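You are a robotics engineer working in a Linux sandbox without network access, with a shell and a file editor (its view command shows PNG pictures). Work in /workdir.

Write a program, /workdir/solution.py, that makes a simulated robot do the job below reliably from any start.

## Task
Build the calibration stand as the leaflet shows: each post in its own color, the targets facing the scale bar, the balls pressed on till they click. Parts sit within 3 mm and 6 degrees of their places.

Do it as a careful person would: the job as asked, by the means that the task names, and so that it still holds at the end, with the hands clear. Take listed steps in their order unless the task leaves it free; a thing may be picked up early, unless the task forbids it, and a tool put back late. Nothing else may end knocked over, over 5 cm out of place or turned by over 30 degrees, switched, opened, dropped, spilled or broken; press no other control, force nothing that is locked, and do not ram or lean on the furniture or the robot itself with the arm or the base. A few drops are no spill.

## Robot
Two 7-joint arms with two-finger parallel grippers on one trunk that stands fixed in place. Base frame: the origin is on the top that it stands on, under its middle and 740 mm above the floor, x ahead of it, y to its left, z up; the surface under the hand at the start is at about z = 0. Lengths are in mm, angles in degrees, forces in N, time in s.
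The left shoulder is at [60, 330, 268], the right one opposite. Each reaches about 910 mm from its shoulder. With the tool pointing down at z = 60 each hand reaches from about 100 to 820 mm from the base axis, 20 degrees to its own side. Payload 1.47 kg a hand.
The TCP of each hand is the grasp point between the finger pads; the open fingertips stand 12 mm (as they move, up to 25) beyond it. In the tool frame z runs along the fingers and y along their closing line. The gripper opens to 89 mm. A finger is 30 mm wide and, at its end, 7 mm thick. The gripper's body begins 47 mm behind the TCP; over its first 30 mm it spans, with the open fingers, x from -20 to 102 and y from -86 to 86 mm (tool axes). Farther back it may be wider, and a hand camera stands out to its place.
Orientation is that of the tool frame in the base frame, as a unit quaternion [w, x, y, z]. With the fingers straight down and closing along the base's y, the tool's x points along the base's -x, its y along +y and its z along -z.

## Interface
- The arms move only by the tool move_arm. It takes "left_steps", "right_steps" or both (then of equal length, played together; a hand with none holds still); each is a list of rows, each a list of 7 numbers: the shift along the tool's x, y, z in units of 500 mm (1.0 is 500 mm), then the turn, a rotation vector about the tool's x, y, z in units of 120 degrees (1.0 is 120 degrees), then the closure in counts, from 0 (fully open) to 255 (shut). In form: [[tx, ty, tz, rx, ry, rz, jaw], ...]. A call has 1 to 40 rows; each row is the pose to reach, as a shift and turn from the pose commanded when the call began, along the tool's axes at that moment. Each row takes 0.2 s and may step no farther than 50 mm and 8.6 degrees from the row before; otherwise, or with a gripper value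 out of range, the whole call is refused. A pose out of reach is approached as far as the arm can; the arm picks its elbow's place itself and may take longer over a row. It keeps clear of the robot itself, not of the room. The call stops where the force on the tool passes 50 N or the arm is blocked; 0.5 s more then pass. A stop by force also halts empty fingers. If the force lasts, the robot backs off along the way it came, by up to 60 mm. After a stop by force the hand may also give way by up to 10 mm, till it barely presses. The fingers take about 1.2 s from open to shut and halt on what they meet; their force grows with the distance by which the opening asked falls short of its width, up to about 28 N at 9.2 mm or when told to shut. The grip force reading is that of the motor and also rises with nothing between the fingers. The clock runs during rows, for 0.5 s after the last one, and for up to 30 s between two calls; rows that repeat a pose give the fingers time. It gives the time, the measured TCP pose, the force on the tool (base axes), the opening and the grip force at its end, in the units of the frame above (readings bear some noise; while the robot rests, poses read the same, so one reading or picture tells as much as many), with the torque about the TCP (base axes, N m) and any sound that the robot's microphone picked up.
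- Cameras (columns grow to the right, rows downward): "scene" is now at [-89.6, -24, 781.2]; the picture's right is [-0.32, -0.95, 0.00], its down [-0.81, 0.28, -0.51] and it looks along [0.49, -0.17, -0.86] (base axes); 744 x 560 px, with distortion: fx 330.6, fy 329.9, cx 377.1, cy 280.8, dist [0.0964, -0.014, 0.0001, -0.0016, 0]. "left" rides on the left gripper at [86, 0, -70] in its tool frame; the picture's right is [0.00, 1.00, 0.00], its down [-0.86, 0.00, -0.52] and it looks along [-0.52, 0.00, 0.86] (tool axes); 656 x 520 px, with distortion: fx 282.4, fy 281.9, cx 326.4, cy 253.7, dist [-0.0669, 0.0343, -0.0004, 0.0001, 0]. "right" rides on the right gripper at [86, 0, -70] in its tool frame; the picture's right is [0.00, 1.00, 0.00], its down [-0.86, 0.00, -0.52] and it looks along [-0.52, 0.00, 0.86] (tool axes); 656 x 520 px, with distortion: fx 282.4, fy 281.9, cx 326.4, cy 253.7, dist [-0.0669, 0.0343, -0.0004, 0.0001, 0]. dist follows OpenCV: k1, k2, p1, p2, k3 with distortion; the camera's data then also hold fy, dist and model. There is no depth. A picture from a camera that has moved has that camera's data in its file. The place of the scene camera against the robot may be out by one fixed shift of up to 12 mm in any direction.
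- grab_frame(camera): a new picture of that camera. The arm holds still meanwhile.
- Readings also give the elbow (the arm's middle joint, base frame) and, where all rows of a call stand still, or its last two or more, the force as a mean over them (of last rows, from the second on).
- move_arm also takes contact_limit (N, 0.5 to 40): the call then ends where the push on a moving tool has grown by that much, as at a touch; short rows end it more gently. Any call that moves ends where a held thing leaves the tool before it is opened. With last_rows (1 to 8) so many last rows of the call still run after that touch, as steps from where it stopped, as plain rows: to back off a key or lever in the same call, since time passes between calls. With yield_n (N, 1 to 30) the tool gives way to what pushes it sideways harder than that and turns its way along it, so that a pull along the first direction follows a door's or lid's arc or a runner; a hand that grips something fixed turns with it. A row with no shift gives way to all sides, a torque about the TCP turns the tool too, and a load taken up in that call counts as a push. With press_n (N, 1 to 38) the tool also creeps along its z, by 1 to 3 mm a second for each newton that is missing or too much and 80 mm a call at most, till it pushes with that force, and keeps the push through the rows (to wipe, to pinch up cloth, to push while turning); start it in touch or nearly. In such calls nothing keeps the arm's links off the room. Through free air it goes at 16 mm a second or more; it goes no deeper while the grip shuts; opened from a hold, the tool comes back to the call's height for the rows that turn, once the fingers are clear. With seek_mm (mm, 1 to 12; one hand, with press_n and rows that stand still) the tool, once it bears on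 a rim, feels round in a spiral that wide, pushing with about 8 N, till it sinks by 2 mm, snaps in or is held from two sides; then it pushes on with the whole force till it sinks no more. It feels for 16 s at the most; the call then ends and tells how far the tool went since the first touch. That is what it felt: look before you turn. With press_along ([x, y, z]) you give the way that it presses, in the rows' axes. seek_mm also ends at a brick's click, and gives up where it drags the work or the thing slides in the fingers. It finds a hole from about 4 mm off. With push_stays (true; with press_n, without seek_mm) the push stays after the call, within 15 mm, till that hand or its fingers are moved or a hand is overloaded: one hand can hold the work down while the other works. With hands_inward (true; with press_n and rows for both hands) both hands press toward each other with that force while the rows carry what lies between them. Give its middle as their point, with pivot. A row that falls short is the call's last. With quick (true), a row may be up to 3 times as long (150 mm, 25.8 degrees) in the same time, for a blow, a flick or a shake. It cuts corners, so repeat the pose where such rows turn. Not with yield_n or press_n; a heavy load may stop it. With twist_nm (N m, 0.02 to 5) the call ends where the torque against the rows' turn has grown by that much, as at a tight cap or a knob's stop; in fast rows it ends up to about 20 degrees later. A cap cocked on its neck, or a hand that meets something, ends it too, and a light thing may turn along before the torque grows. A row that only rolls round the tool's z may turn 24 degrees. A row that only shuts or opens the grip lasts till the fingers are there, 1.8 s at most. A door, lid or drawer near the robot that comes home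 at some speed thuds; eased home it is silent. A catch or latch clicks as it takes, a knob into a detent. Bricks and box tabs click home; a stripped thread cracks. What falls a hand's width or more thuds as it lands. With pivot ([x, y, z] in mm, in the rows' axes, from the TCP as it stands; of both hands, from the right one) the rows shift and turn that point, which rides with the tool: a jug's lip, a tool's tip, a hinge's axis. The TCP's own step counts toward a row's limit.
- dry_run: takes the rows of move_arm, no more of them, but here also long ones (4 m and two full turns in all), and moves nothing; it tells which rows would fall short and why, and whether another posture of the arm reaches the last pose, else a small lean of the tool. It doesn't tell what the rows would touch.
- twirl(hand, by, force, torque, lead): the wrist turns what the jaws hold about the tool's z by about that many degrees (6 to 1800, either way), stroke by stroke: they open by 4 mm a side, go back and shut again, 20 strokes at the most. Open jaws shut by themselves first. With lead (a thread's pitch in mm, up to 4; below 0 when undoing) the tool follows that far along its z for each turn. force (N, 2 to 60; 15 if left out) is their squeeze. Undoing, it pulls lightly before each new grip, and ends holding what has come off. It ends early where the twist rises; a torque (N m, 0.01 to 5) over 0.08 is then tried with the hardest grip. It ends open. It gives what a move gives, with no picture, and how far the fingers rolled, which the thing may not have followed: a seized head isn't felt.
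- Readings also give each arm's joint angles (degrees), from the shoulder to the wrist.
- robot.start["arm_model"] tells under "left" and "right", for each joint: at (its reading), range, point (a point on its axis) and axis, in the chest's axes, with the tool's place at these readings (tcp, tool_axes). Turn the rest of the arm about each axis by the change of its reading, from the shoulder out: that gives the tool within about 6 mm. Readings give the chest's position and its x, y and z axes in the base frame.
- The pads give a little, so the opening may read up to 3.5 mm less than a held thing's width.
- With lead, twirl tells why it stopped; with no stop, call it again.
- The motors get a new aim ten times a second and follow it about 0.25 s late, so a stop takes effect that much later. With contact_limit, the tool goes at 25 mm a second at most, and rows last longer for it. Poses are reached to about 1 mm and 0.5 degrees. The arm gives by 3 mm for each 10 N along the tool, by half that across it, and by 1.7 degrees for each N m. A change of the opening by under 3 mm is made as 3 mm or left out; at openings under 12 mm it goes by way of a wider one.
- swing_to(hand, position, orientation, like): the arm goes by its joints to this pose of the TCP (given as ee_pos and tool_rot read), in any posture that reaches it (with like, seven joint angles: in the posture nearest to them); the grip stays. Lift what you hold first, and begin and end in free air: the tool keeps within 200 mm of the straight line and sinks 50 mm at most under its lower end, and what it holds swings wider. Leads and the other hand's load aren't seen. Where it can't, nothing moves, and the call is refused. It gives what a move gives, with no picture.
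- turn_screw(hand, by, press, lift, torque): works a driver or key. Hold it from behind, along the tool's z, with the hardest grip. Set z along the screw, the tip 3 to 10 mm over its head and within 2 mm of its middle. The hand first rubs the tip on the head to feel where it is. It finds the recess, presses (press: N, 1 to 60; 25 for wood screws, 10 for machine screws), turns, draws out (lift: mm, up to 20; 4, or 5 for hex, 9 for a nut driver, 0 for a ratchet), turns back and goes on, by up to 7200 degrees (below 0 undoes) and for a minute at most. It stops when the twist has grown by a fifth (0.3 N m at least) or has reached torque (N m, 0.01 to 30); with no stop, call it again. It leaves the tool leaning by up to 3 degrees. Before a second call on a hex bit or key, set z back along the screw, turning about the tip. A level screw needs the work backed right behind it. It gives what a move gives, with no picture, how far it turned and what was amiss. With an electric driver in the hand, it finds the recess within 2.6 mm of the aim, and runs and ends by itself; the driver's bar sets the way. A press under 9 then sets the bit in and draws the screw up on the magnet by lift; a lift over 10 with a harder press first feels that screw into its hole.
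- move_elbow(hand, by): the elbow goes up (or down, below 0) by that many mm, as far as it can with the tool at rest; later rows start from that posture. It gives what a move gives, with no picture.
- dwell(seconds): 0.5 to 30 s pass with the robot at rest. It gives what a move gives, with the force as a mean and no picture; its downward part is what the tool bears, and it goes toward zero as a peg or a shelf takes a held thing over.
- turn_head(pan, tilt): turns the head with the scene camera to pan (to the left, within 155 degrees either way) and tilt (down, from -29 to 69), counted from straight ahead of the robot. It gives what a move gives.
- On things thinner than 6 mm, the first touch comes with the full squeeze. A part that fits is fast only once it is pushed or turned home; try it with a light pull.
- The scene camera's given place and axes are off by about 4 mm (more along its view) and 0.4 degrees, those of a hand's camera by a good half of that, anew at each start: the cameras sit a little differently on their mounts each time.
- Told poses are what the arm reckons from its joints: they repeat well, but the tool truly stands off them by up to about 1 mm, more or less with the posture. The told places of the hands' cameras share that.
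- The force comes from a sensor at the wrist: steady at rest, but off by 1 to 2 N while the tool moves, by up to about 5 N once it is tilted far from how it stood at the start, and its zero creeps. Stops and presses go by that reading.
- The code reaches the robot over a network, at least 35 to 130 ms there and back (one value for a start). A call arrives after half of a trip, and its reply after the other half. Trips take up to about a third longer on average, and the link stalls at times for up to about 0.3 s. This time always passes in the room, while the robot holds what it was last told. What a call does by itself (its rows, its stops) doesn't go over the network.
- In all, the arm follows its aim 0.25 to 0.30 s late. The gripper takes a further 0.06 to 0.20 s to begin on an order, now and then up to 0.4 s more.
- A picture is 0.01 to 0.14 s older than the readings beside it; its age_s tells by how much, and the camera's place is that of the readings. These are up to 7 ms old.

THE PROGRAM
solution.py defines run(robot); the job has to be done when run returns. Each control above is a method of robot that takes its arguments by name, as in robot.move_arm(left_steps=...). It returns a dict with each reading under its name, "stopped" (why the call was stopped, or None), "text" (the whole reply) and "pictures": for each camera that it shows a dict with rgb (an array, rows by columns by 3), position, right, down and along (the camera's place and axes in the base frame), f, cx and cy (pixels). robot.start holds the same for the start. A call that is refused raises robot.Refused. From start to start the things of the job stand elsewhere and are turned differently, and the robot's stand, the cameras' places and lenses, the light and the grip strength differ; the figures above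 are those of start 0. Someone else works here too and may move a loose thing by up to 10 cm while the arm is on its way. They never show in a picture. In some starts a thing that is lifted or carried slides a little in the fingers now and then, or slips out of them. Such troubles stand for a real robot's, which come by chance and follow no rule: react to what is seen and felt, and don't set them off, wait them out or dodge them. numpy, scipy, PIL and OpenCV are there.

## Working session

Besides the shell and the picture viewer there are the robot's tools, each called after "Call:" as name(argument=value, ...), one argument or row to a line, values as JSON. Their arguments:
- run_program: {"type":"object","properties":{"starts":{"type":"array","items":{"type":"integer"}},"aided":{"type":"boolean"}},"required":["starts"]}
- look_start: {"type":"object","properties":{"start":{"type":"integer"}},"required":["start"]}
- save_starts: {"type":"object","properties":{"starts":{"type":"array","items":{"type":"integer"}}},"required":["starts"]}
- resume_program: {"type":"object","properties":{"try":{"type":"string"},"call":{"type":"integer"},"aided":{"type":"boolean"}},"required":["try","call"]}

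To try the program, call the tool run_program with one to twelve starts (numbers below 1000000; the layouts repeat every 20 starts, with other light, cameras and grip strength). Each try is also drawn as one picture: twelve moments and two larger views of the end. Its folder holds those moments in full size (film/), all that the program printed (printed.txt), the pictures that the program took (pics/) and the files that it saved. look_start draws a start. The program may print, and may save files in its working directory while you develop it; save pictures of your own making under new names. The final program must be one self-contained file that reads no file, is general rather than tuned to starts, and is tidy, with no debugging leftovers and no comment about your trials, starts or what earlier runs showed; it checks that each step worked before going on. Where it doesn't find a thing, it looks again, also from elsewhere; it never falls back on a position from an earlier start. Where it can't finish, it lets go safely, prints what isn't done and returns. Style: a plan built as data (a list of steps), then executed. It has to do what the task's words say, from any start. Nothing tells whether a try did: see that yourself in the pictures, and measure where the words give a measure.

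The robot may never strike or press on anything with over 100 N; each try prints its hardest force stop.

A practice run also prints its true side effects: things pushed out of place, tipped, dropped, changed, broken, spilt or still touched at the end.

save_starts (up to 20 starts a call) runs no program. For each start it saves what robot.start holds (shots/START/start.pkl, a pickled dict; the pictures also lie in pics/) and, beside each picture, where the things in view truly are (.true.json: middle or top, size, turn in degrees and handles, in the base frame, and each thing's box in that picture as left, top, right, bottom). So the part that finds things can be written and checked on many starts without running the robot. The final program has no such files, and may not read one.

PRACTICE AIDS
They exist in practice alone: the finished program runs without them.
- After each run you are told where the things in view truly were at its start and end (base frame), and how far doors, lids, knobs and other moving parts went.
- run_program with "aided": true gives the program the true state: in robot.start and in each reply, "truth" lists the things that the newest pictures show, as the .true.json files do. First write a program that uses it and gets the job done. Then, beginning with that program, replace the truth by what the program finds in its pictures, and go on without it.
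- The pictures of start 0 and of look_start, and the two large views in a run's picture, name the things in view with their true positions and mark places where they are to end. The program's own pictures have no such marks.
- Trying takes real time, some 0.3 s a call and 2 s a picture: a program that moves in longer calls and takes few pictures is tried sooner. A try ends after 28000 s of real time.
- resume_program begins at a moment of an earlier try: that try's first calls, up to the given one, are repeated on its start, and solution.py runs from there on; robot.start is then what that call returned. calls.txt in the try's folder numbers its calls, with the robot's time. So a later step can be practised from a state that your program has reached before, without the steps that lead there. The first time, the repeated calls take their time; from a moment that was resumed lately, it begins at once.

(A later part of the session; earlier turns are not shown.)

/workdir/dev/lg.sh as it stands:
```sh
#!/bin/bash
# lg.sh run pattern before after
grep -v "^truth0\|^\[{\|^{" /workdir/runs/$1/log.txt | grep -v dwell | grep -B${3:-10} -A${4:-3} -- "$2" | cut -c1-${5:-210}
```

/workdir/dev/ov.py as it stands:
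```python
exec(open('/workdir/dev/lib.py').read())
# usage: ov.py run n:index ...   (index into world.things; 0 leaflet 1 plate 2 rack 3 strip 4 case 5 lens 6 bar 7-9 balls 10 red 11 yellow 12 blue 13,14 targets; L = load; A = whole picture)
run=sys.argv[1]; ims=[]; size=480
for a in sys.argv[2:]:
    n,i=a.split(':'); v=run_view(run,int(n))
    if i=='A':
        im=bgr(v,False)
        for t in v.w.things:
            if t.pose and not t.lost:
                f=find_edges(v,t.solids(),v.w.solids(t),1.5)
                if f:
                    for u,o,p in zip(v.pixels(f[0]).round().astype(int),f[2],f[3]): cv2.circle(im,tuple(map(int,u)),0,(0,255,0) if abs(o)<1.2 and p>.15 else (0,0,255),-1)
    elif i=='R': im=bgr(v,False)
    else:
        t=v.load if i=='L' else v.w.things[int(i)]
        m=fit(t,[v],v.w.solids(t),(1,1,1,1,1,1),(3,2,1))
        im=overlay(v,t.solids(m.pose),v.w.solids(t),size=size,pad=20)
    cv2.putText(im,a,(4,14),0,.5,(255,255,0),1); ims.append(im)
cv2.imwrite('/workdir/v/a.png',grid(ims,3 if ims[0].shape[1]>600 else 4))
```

```bash
cd /workdir && export OMP_NUM_THREADS=1; sed -n '123,153p;167,185p;197,209p;224,262p' runs/011_start37/log.txt | grep -v "dwell" | cut -c1-175 | grep -v "F \[.*op 0.0 off[0-3] *$"; python3 dev/ov.py 011_start37 $(sed -n '123,153p' runs/011_start37/log.txt | grep -o "\[[0-9]*\] picture" | tr -dc '0-9\n' | sed 's/$/:A/' | tail -3)
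```

```text
carry scale bar on its pins left [ 218.6 -281.8   31.2] z[ 0.1  -0.4  -0.91] yaw100.7 [176.8 -18.   49.4] z[ 0.    0.41 -0.91] yaw-90.0 9.0 
 [84] t247 move_ l  [240.4, 268.1, 221.8] F [-0.2, 0.5, 0.3] op 34.4   
 [85] t251 swing l  [212.5, -255.9, 125.3] F [0.2, 0.5, -0.1] op 34.4 off1  
 [86] t252 swing l  [211.8, -256.6, 90.2] F [-0.2, 0.3, -0.1] op 34.4 off1  
 [88] picture left 
sight scale bar #88 [ 222.5 -299.7   -0.2] z[-0.02 -0.    1.  ] yaw101.1 seen 442 share 0.98   moved [-0.1 -0.2 -0.2] [-0.1  0.  -0.1]
 [90] t256 move_ l {'contact_limit': 12} [214.7, -263.7, 72.3] F [-0.3, 0.3, -0.2] op 34.4   
 [91] t259 move_ l {'contact_limit': 8} [218.7, -282.0, 31.1] F [0.1, 0.2, 0.0] op 34.4   
 [92] t261 move_ l  [218.7, -281.9, 31.1] F [0.2, 1.0, 1.6] op 23.9   
 [93] picture left 
sight scale bar #93 [ 222.6 -299.6    0.1] z[-0.02 -0.    1.  ] yaw100.8 seen 533 share 0.95   moved [0.1 0.  0.3] [ 0.   0.2 -0.3]
 [94] t265 move_ l  [211.8, -256.1, 90.5] F [-0.1, 0.2, -1.3] op 23.9   
REFUSED swing_to it found no way there; nothing moved 
 [96] t268 swing l  [252.5, -263.1, 157.9] F [0.2, 0.4, -1.3] op 23.9 off3  
 [97] t269 swing l  [297.7, -251.6, 225.9] F [-0.1, 0.2, -1.4] op 23.9 off3  
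 [98] t270 swing l  [347.1, -220.5, 291.3] F [-0.3, 0.2, -1.6] op 23.9 off3  
 [99] t271 swing l  [396.1, -169.4, 353.3] F [0.3, 0.2, -1.5] op 23.9 off7  
 [100] t273 swing l  [438.9, -100.6, 407.0] F [0.1, 0.1, -1.3] op 23.9 off10  
 [101] t275 swing l  [472.9, -15.2, 453.2] F [0.1, 0.3, -1.1] op 23.9 off1  
 [102] t276 swing l  [493.9, 82.3, 490.5] F [-0.1, 0.2, -1.3] op 23.9 off2  
 [103] t278 swing l  [456.6, 25.8, 427.7] F [0.2, 0.5, -1.2] op 23.9 off5  
 [104] t280 swing l  [410.1, -15.1, 362.9] F [0.2, 0.3, -1.0] op 23.9 off9  
 [105] t281 swing l  [356.1, -41.8, 296.7] F [0.0, -0.2, -0.7] op 23.9 off5  
 [106] t282 swing l  [296.5, -50.7, 231.7] F [0.3, 0.1, -0.9] op 23.9 off0  
 [107] t283 swing l  [235.4, -42.6, 171.9] F [-0.2, 0.3, -1.0] op 23.9 off4  
 [108] t285 swing l  [176.9, -17.7, 117.3] F [0.2, 0.3, -0.9] op 23.9 off1  
 [110] picture left 
sight plate #110 [224.9   0.1   0.2] z[-0.  0.  1.] yaw-0.2 seen 482 share 0.85   moved [ 0.   0.1 -0.1] [-0.   0.  -0.1]
sight scale bar #110 [177.3   0.5  86.4] z[-0.01 -0.    1.  ] yaw-90.0 seen 489 share 0.94   moved [ 0.   0.2 -0.1] [ 0.1 -0.3 -0.1]
 [111] t288 move_ l {'contact_limit': 6} [177.1, -17.6, 98.5] F [0.2, -0.2, 0.3] op 0.0  STOP:  row 3 : the held thing left the tool  
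TROUBLE the scale bar slipped out of the fingers 
detour scale bar left [192.4  -7.7  48.5] z[ 0.02  0.71 -0.71] yaw-90.0 [436.1 430.7  93. ] z[-0.61  0.35 -0.71] yaw150.0 sca10 
 [124] t336 move_ l  [183.1, 5.8, 146.1] F [0.8, 0.2, -0.1] op 28.0   
 [125] t338 swing l  [192.2, -7.7, 113.9] F [0.1, 0.0, 0.1] op 28.0 off3  
 [127] picture left 
sight scale bar #127 [186.7   1.8  29.6] z[ 1.   -0.01  0.02] yaw-90.8 seen 269 share 0.99   moved [-0.   1.6 -0.2] [ 0.1 -0.   0.1]
 [129] t343 move_ l {'contact_limit': 12} [192.7, -6.0, 93.6] F [0.6, 0.1, 0.5] op 28.0   
 [130] t346 move_ l {'contact_limit': 8} [192.8, -6.3, 48.7] F [0.6, 0.1, 0.3] op 28.0   
 [131] t348 move_ l  [192.7, -6.2, 48.7] F [0.8, -0.1, 0.4] op 12.0   
 [132] picture left 
sight scale bar #132 [187.8   0.6  30. ] z[ 1.   -0.03  0.02] yaw-91.4 seen 67 share 0.99   moved [ 1.1 -1.3  0.4] [-0.1 -0.2 -0.6]
 [133] t352 move_ l  [193.1, -5.6, 113.4] F [0.8, 0.2, -0.9] op 12.0   
 [134] t354 swing l  [193.7, -5.7, 183.3] F [0.8, 0.3, -1.0] op 12.0 off0  
 [135] t355 swing l  [278.2, 30.8, 207.0] F [0.4, 0.1, -1.2] op 12.0 off2  
 [136] t358 swing l  [349.2, 87.2, 230.3] F [0.2, 0.1, -0.7] op 12.0 off2  
 [137] t359 swing l  [404.4, 161.8, 256.4] F [0.4, 0.3, -0.9] op 12.0 off1  
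 [138] t361 swing l  [438.7, 247.6, 282.7] F [0.3, 0.7, -0.9] op 12.0 off2  
 [139] t362 swing l  [449.3, 339.9, 309.5] F [0.1, 0.5, -0.7] op 12.0 off1  
 [140] t364 swing l  [436.5, 430.6, 336.6] F [0.1, 0.5, 0.6] op 0.0 off0 STOP: stopped : the held thing left the tool heard: thud 
TROUBLE the scale bar slipped out of the fingers 
detour scale bar left [321.1 487.4  30.3] z[-0.54  0.46 -0.71] yaw139.8 [344.4 500.   92.2] z[-0.71 -0.   -0.71] yaw-0.0 sca9 
 [151] t409 move_ l  [334.4, 491.1, 121.0] F [0.1, 0.4, 0.0] op 40.0   
 [152] t414 swing l  [320.7, 486.7, 95.0] F [0.3, 0.5, 0.5] op 40.0 off1  
 [154] picture left 
sight scale bar #154 [316.3 491.5  11.8] z[-0.  0. -1.] yaw-40.3 seen 194 share 1.00   moved [ 0.7 -0.4 -0. ] [-0.  -0.  -0.1]
 [156] t418 move_ l {'contact_limit': 12} [321.7, 488.0, 76.1] F [0.0, 0.4, 0.4] op 40.0   
 [157] t421 move_ l {'contact_limit': 8} [322.2, 486.8, 30.5] F [0.1, 0.6, 0.6] op 40.0   
 [158] t423 move_ l  [322.2, 486.7, 30.5] F [0.4, 0.3, 0.5] op 23.9   
 [159] picture left 
sight scale bar #159 [316.1 492.1  11.7] z[ 0. -0. -1.] yaw-40.2 seen 184 share 1.00   moved [-0.2  0.5 -0.1] [-0.2 -0.2  0.1]
 [160] t426 move_ l  [322.3, 486.3, 94.6] F [0.0, 0.8, -0.9] op 23.9   
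 [161] t428 swing l  [323.3, 492.9, 103.9] F [0.6, 1.7, 0.9] op 0.0 off159 STOP: stopped : the held thing left the tool  
TROUBLE the scale bar slipped out of the fingers 
detour scale bar left [327.9 487.5  30.3] z[-0.47  0.52 -0.71] yaw132.0 [364.4 480.   92.2] z[-0.71 -0.   -0.71] yaw-0.0 sca9 
 [175] t487 move_ l  [338.7, 503.9, 128.7] F [0.3, 0.6, 0.0] op 40.5   
 [176] t491 swing l  [327.9, 487.1, 95.7] F [0.1, 0.7, 0.3] op 40.5 off2  
 [178] picture left 
sight scale bar #178 [323.2 493.2  11.8] z[-0. -0. -1.] yaw-48.0 seen 195 share 1.00   moved [ 0.2  0.4 -0. ] [-0.  -0.  -0.1]
 [180] t496 move_ l {'contact_limit': 12} [327.6, 487.5, 74.9] F [0.1, 0.5, 0.4] op 40.5   
 [181] t498 move_ l {'contact_limit': 8} [328.4, 488.4, 30.5] F [0.1, 0.4, 0.4] op 40.5   
 [182] t501 move_ l  [328.3, 488.3, 30.5] F [-0.3, 0.5, 1.0] op 23.9   
 [183] picture left 
sight scale bar #183 [323.4 493.9  11.7] z[ 0.   -0.01 -1.  ] yaw-48.0 seen 184 share 1.00   moved [ 0.2  0.7 -0.1] [-0.3 -0.3 -0. ]
 [184] t504 move_ l  [328.0, 487.9, 95.5] F [0.1, 0.6, -1.2] op 23.9   
 [185] t508 swing l  [364.3, 480.2, 156.9] F [-0.1, 1.1, -1.2] op 23.9 off0  
 [187] t514 move_ l {'contact_limit': 5} [365.1, 479.5, 92.3] F [-0.6, 0.5, 1.5] op 23.9   
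 [188] t516 move_ l  [365.1, 479.5, 91.3] F [-0.2, 0.9, -0.1] op 40.5   
 [189] t518 move_ l  [365.8, 479.0, 156.5] F [-0.3, 1.0, 0.0] op 40.5   
 [190] t521 swing l  [418.8, 478.7, 213.7] F [0.1, 0.6, -0.1] op 40.5 off13  
 [192] t524 move_ l  [418.9, 478.7, 213.6] F [0.0, 0.7, 0.0] op 88.8   
 [193] picture left 
 [194] t527 swing l  [340.5, 558.4, 214.1] F [0.2, 0.3, 0.0] op 88.8 off2  
 [196] picture left 
leads scale bar [193, 196] (array([318., 694.,  23.]), 33) (array([485., 681.,  37.]), 19) 
 [197] t533 swing l  [317.8, 713.0, 136.6] F [0.6, 0.5, -0.1] op 88.8 off0  
 [199] picture left 
 [200] t538 swing l  [336.5, 693.5, 137.4] F [0.0, 0.8, 0.3] op 88.8 off0  
 [202] picture left 
find 14 scale bar [199, 202] [317.88 694.21  23.05] 40 
 [203] t544 swing l  [484.7, 662.8, 150.7] F [0.3, 0.5, -0.1] op 88.8 off1  
 [205] picture left 
find 15 scale bar [199, 205] [485.38 681.41  37.12] 40 
 [206] t550 swing l  [329.7, 429.7, 400.5] F [0.2, 0.4, 0.0] op 88.8 off2  
 [208] picture left 
 [209] t554 swing l  [330.9, 131.1, 399.7] F [0.3, 0.4, -0.1] op 88.8 off1  
 [211] picture left 
 [212] t561 swing l  [429.4, 149.4, 419.4] F [0.4, 0.5, 0.0] op 88.8 off2  
 [214] picture left 
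 [215] t565 swing l  [429.7, 480.0, 419.9] F [0.2, 0.5, -0.1] op 88.8 off1  
 [217] picture left 
 [218] t569 swing l  [231.5, 619.9, 399.2] F [0.5, 0.7, -0.2] op 88.8 off2  
 [220] t573 swing r  [330.3, -429.6, 400.2] F [0.5, -0.2, 0.0] op 88.8 off2  
```

View /workdir/v/a.png

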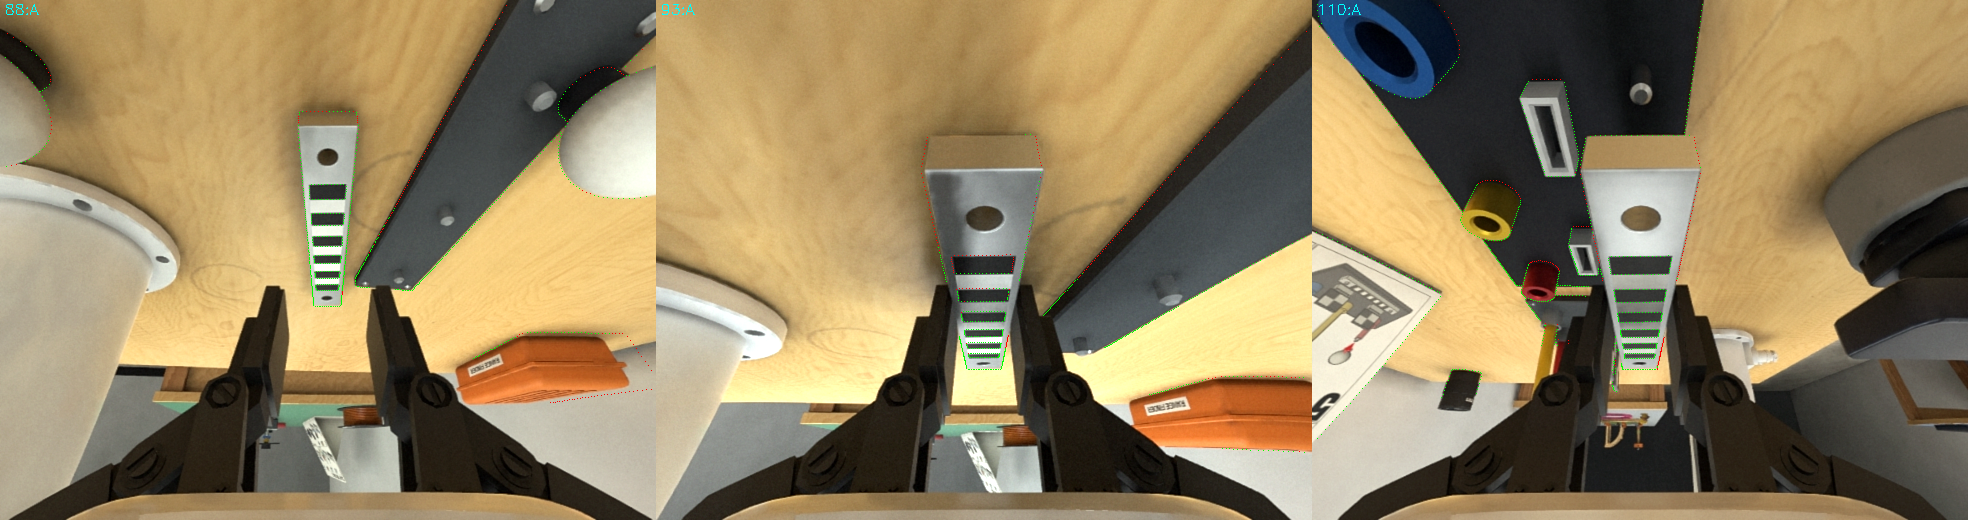

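```bash
cd /workdir && export OMP_NUM_THREADS=1; grep -n "TROUBLE\|^carry\|^detour\|^shove\|^found scale\|^sight scale\|REFUSED" runs/011_start31/log.txt | cut -c1-190 | head -24; python3 dev/ov.py 011_start31 $(grep "^sight scale" runs/011_start31/log.txt | head -3 | grep -o "#[0-9]*" | tr -d '#' | sed 's/$/:A/') $(grep "^find 1[12] " runs/011_start31/log.txt | grep -o "\[[0-9, ]*\]" | tr -dc '0-9 \n' | tr ' ' '\n' | head -3| sed 's/$/:R/')
```

```text
60:found scale bar [ 125.4 -200.1   -0.1] z[-0. -0.  1.] yaw157.8 seen 798 share 0.90 
86:found scale bar [ 125.5 -201.    -0.3] z[-0. -0.  1.] yaw157.8 seen 737 share 0.89 
126:carry scale bar on its pins left [ 108.7 -194.2   30.8] z[ 0.38 -0.15 -0.91] yaw157.8 [226.3 -18.5  48.4] z[ 0.    0.41 -0.91] yaw-89.9 7.2 
129:REFUSED swing_to it found no way there; nothing moved 
133:sight scale bar #98 [ 124.7 -200.7   -0.2] z[-0. -0.  1.] yaw157.9 seen 466 share 0.98   moved [-0.9  0.3  0.1] [0. 0. 0.]
137:TROUBLE the fingers missed the scale bar 
140:REFUSED swing_to it found no way there; nothing moved 
182:found scale bar [  15.6 -274.5  -42.4] z[-0.63 -0.38  0.68] yaw65.0 seen 132 share 0.50 
183:carry scale bar on its pins right [  26.  -225.8   35. ] z[ 0.08 -0.35 -0.93] yaw-135.5 [226.3 -88.3  44.4] z[ 0.    0.84 -0.55] yaw90.4 29.2 
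187:sight scale bar #153 [  17.5 -279.3  -42.4] z[-0.58 -0.45  0.68] yaw71.2 seen 64 share 0.19   moved [ 2.1 -5.2  0. ] [ 0.  -0.   6.3]
188:TROUBLE the scale bar is not where it was 
207:found scale bar [  -1.8 -263.4  -28.2] z[ 0.57  0.4  -0.71] yaw-137.2 seen 105 share 0.65 
208:detour scale bar right [  50.6 -217.5   31.3] z[-0.58 -0.41 -0.7 ] yaw-54.7 [ 498.7 -320.7  176.4] z[ 0.08  0.05 -1.  ] yaw-150.0 sca9 
213:sight scale bar #173 [   0.2 -266.4  -28.2] z[ 0.61  0.34 -0.71] yaw-143.5 seen 64 share 0.53   moved [ 2.2 -3.4  0. ] [-0.   0.  -6.4]
214:TROUBLE the scale bar is not where it was 
232:found scale bar [  29.9 -228.1  -10.3] z[-0.25  0.37  0.89] yaw132.1 seen 257 share 0.51 
233:carry scale bar on its pins right [  37.  -233.    31.5] z[ 0.43 -0.56 -0.71] yaw133.7 [226.3 -26.6  50.9] z[ 0.   -0.32 -0.95] yaw89.9 14.2 
239:sight scale bar #193 [  31.7 -228.9  -10.2] z[-0.24  0.38  0.89] yaw130.2 seen 164 share 0.43   moved [ 1.9 -0.7  0. ] [-0.  -0.  -1.9]
240:TROUBLE the scale bar is not where it was 
297:found scale bar [  23.6 -253.   -24.8] z[-0.01  0.91  0.42] yaw153.8 seen 115 share 0.52 
298:TROUBLE there is no way to take the scale bar 
315:found scale bar [  -2.8 -233.9   -7.5] z[ 0.52  0.51 -0.69] yaw149.6 seen 90 share 0.67 
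316:TROUBLE there is no way to take the scale bar 
332:found scale bar [ -14.7 -250.5  -24.2] z[ 0.49  0.47 -0.73] yaw-173.5 seen 119 share 0.59 
```

View /workdir/v/a.png

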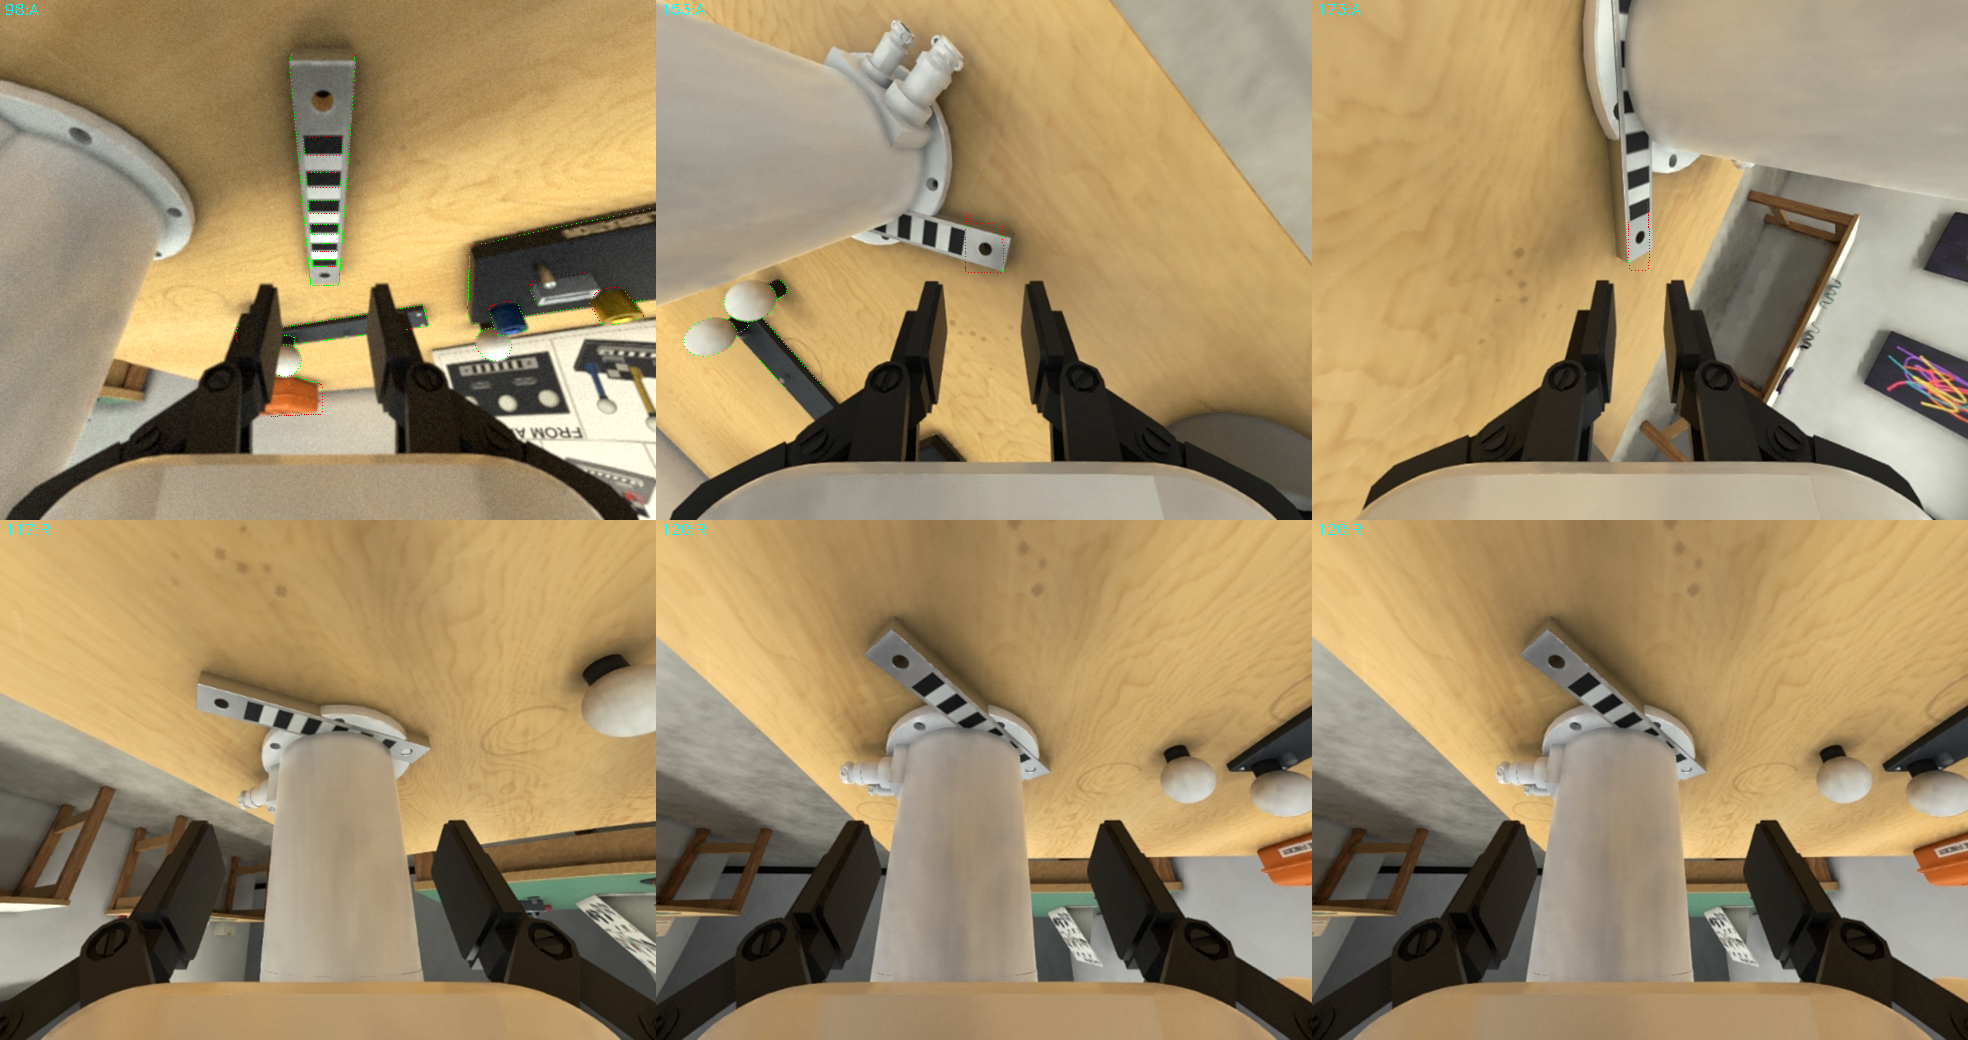

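```bash
cd /workdir && export OMP_NUM_THREADS=1; dev/lg.sh 011_start25 "seem to sit" 30 0 185 | grep -v swing; grep -A14 "seem to sit" runs/011_start25/log.txt | grep "found"; grep "^sight plate" runs/011_start25/log.txt | cut -c1-100 | head -8;  dev/lg.sh 011_start33 "won't go in" 40 0 185 | grep -v "swing\|picture" | tail -24
```

```text
carry scale bar on its pins left [ 103.6 -152.9   29.3] z[-0.2  -0.06 -0.98] yaw16.9 [277.7 -43.7  47.3] z[ 0.    0.21 -0.98] yaw-90.1 4.0 
 [89] t234 move_ l  [341.6, 191.5, 221.1] F [0.2, 0.0, -0.3] op 40.4   
 [93] picture left 
sight scale bar #93 [ 109.3 -152.1   -0.9] z[ 0. -0.  1.] yaw16.6 seen 492 share 0.97   moved [-0.6 -1.2 -0.5] [-0.1  0.2 -0.2]
 [95] t245 move_ l {'contact_limit': 12} [102.4, -153.4, 74.7] F [0.1, 0.1, -0.4] op 40.4   
 [96] t249 move_ l {'contact_limit': 8} [103.6, -154.3, 28.4] F [0.2, 0.1, -0.2] op 40.4   
 [97] t251 move_ l  [103.6, -154.3, 28.6] F [0.1, 0.3, -0.2] op 24.0   
 [98] picture left 
sight scale bar #98 [ 109.4 -152.8   -1.1] z[0.01 0.   1.  ] yaw16.7 seen 588 share 0.96   moved [ 0.1 -0.6 -0.2] [-0.2  0.6  0. ]
 [99] t255 move_ l  [103.3, -154.4, 93.6] F [0.0, 0.2, -1.8] op 24.0   
 [104] picture left 
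sight plate #104 [325.7 -50.6  -0.6] z[-0. -0.  1.] yaw-0.2 seen 483 share 0.86   moved [-0.1 -0.2 -0.4] [ 0.   0.  -0.1]
sight scale bar #104 [277.5 -50.8  82.7] z[ 0.   -0.03  1.  ] yaw-90.0 seen 602 share 0.97   moved [ 0.1 -0.1 -3.1] [2.  0.2 0.1]
 [105] t266 move_ l {'contact_limit': 6} [277.7, -42.5, 75.5] F [-0.1, 0.0, -1.4] op 24.0   
 [106] picture left 
sight plate #106 [325.1 -50.6  -0.5] z[-0. -0.  1.] yaw-0.1 seen 542 share 0.74   moved [-0.6 -0.1  0.2] [-0.   0.   0.1]
sight scale bar #106 [277.6 -49.8  43.1] z[-0. -0.  1.] yaw-89.9 seen 615 share 0.95   moved [-0.1 -0.1  0.1] [-0.1  0.1 -0. ]
 [107] t269 move_ l {'contact_limit': 6} [277.3, -43.1, 66.6] F [0.1, 0.2, -1.5] op 24.0  STOP:  row 8 : the force on the tool changed by as much as was asked  
insert [ 0.18  0.11 16.84] [ 0.1  0.2 -1.5] 
 [108] t288 move_ l {'press_n': 10, 'seek_mm': 4} [274.2, -39.1, 47.8] F [0.1, -1.9, 5.4] op 24.0  the left tool went since the first touch: [-3.1, 4.0, -1.8] 
seek [-2.92  4.11 -1.96] [ 0.1 -1.9  5.4] 
 [109] t290 move_ l  [274.2, -39.2, 47.8] F [0.0, -0.1, 0.0] op 40.4   
 [110] t293 move_ l  [273.5, -37.3, 108.4] F [0.1, 0.2, -0.4] op 40.4   
 [111] picture left 
sight scale bar #111 [274.5 -46.7  17.2] z[ 0. -0.  1.] yaw-90.7 seen 496 share 1.00   moved [-2.5  3.9 -0.2] [ 0.   0.2 -0.6]
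TROUBLE the scale bar doesn't seem to sit right 
found scale bar [274.1 -46.5  17.8] z[ 0. -0.  1.] yaw89.2 seen 519 share 0.95 
sight plate #104 [325.7 -50.6  -0.6] z[-0. -0.  1.] yaw-0.2 seen 483 share 0.86   moved [-0.1 -0.2 -
sight plate #106 [325.1 -50.6  -0.5] z[-0. -0.  1.] yaw-0.1 seen 542 share 0.74   moved [-0.6 -0.1  
sight plate #136 [322.5 -47.1  -0.5] z[-0. -0.  1.] yaw-0.7 seen 577 share 0.87   moved [-2.6  3.6 -
sight plate #138 [322.2 -47.1  -0.6] z[-0.  0.  1.] yaw-0.8 seen 514 share 0.79   moved [-0.3  0.  -
sight plate #162 [322.6 -47.6  -0.4] z[-0.  0.  1.] yaw-0.7 seen 542 share 0.75   moved [ 0.4 -0.5  
sight plate #164 [322.5 -47.5  -0.3] z[-0.  0.  1.] yaw-0.7 seen 562 share 0.81   moved [-0.1  0.1  
sight plate #207 [322.8 -47.3  -0.2] z[-0.  0.  1.] yaw-0.8 seen 481 share 0.86   moved [0.3 0.3 0.1
sight plate #209 [322.1 -47.5  -0.1] z[-0.  0.  1.] yaw-0.8 seen 428 share 0.82   moved [-0.7 -0.2  
sight ball #335 [314.6 100.2 222.7] z[-0. -0.  1.] yaw105.2 seen 63 share 0.94   moved [-0.   0.  -0.1] [ 0. -0. -0.]
sight yellow post #335 [314.2  99.1  18.6] z[-0.    0.01  1.  ] yaw45.2 seen 0 share 0.00   moved [0. 0. 0.] [-0. -0. -0.]
 [336] t775 move_ r {'contact_limit': 6} [323.7, 113.1, 205.8] F [-0.5, -0.2, -0.2] op 37.6   
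sight plate #337 [274.6 100.3  -0.2] z[-0. -0.  1.] yaw0.0 seen 298 share 0.92   moved [-0.1 -0.1  0. ] [ 0. -0.  0.]
sight ball #337 [313.8  99.7 195. ] z[-0. -0.  1.] yaw105.2 seen 75 share 1.00   moved [0.  0.  0.1] [ 0.  0. -0.]
sight yellow post #337 [314.2  99.   18.6] z[-0.    0.01  1.  ] yaw45.2 seen 0 share 0.00   moved [0. 0. 0.] [0. 0. 0.]
 [338] t778 move_ r {'contact_limit': 6} [324.2, 114.3, 199.0] F [-0.5, -0.4, 0.6] op 37.6  STOP:  row 7 : the force on the tool changed by as much as was asked  
insert [ 0.23  0.89 11.4 ] [-0.5 -0.4  0.6] 
 [339] t795 move_ r {'press_n': 10, 'seek_mm': 4} [323.8, 113.6, 198.8] F [-0.5, -0.4, 8.4] op 37.6  the right tool went since the first touch: [-0.7, -0.6, -0.1] 
seek [-0.17  0.19 11.2 ] [-0.5 -0.4  8.4] 
 [340] t798 move_ r  [323.7, 112.7, 234.1] F [-0.4, -0.2, -0.2] op 37.6   
sight plate #341 [274.7  99.7  -0.2] z[-0. -0.  1.] yaw0.1 seen 245 share 0.89   moved [ 0.1 -0.6 -0. ] [ 0.  -0.   0.1]
sight ball #341 [313.6  99.2 223.4] z[0.   0.01 1.  ] yaw105.0 seen 67 share 0.93   moved [-0.   0.  -0.1] [ 0. -0.  0.]
sight yellow post #341 [314.2  98.4  18.6] z[-0.    0.01  1.  ] yaw45.3 seen 0 share 0.00   moved [0. 0. 0.] [0. 0. 0.]
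 [342] t802 move_ r {'contact_limit': 6} [324.3, 112.9, 206.0] F [-0.3, -0.3, 0.0] op 37.6   
sight plate #343 [274.6 100.4  -0.1] z[-0. -0.  1.] yaw0.0 seen 296 share 0.92   moved [-0.1  0.7  0.1] [ 0.  -0.  -0.1]
sight ball #343 [314.3  99.6 195.3] z[ 0. -0.  1.] yaw104.9 seen 75 share 0.95   moved [ 0.1 -0.   0.2] [-0. -0. -0.]
sight yellow post #343 [314.1  99.1  18.7] z[-0.    0.01  1.  ] yaw45.2 seen 0 share 0.00   moved [0. 0. 0.] [-0. -0.  0.]
 [344] t804 move_ r {'contact_limit': 6} [324.1, 113.5, 199.0] F [-0.4, -0.2, 0.9] op 37.6  STOP:  row 7 : the force on the tool changed by as much as was asked  
insert [ 0.16  0.12 11.4 ] [-0.4 -0.2  0.9] 
 [345] t822 move_ r {'press_n': 10, 'seek_mm': 4} [324.0, 114.3, 198.9] F [-0.4, -0.6, 7.6] op 37.6  the right tool went since the first touch: [-0.8, 0.4, 0.0] 
seek [ 0.06  0.92 11.3 ] [-0.4 -0.6  7.6] 
 [346] t824 move_ r  [322.9, 113.7, 233.2] F [-0.1, -0.1, 0.0] op 37.6   
TROUBLE the ball won't go in 
```

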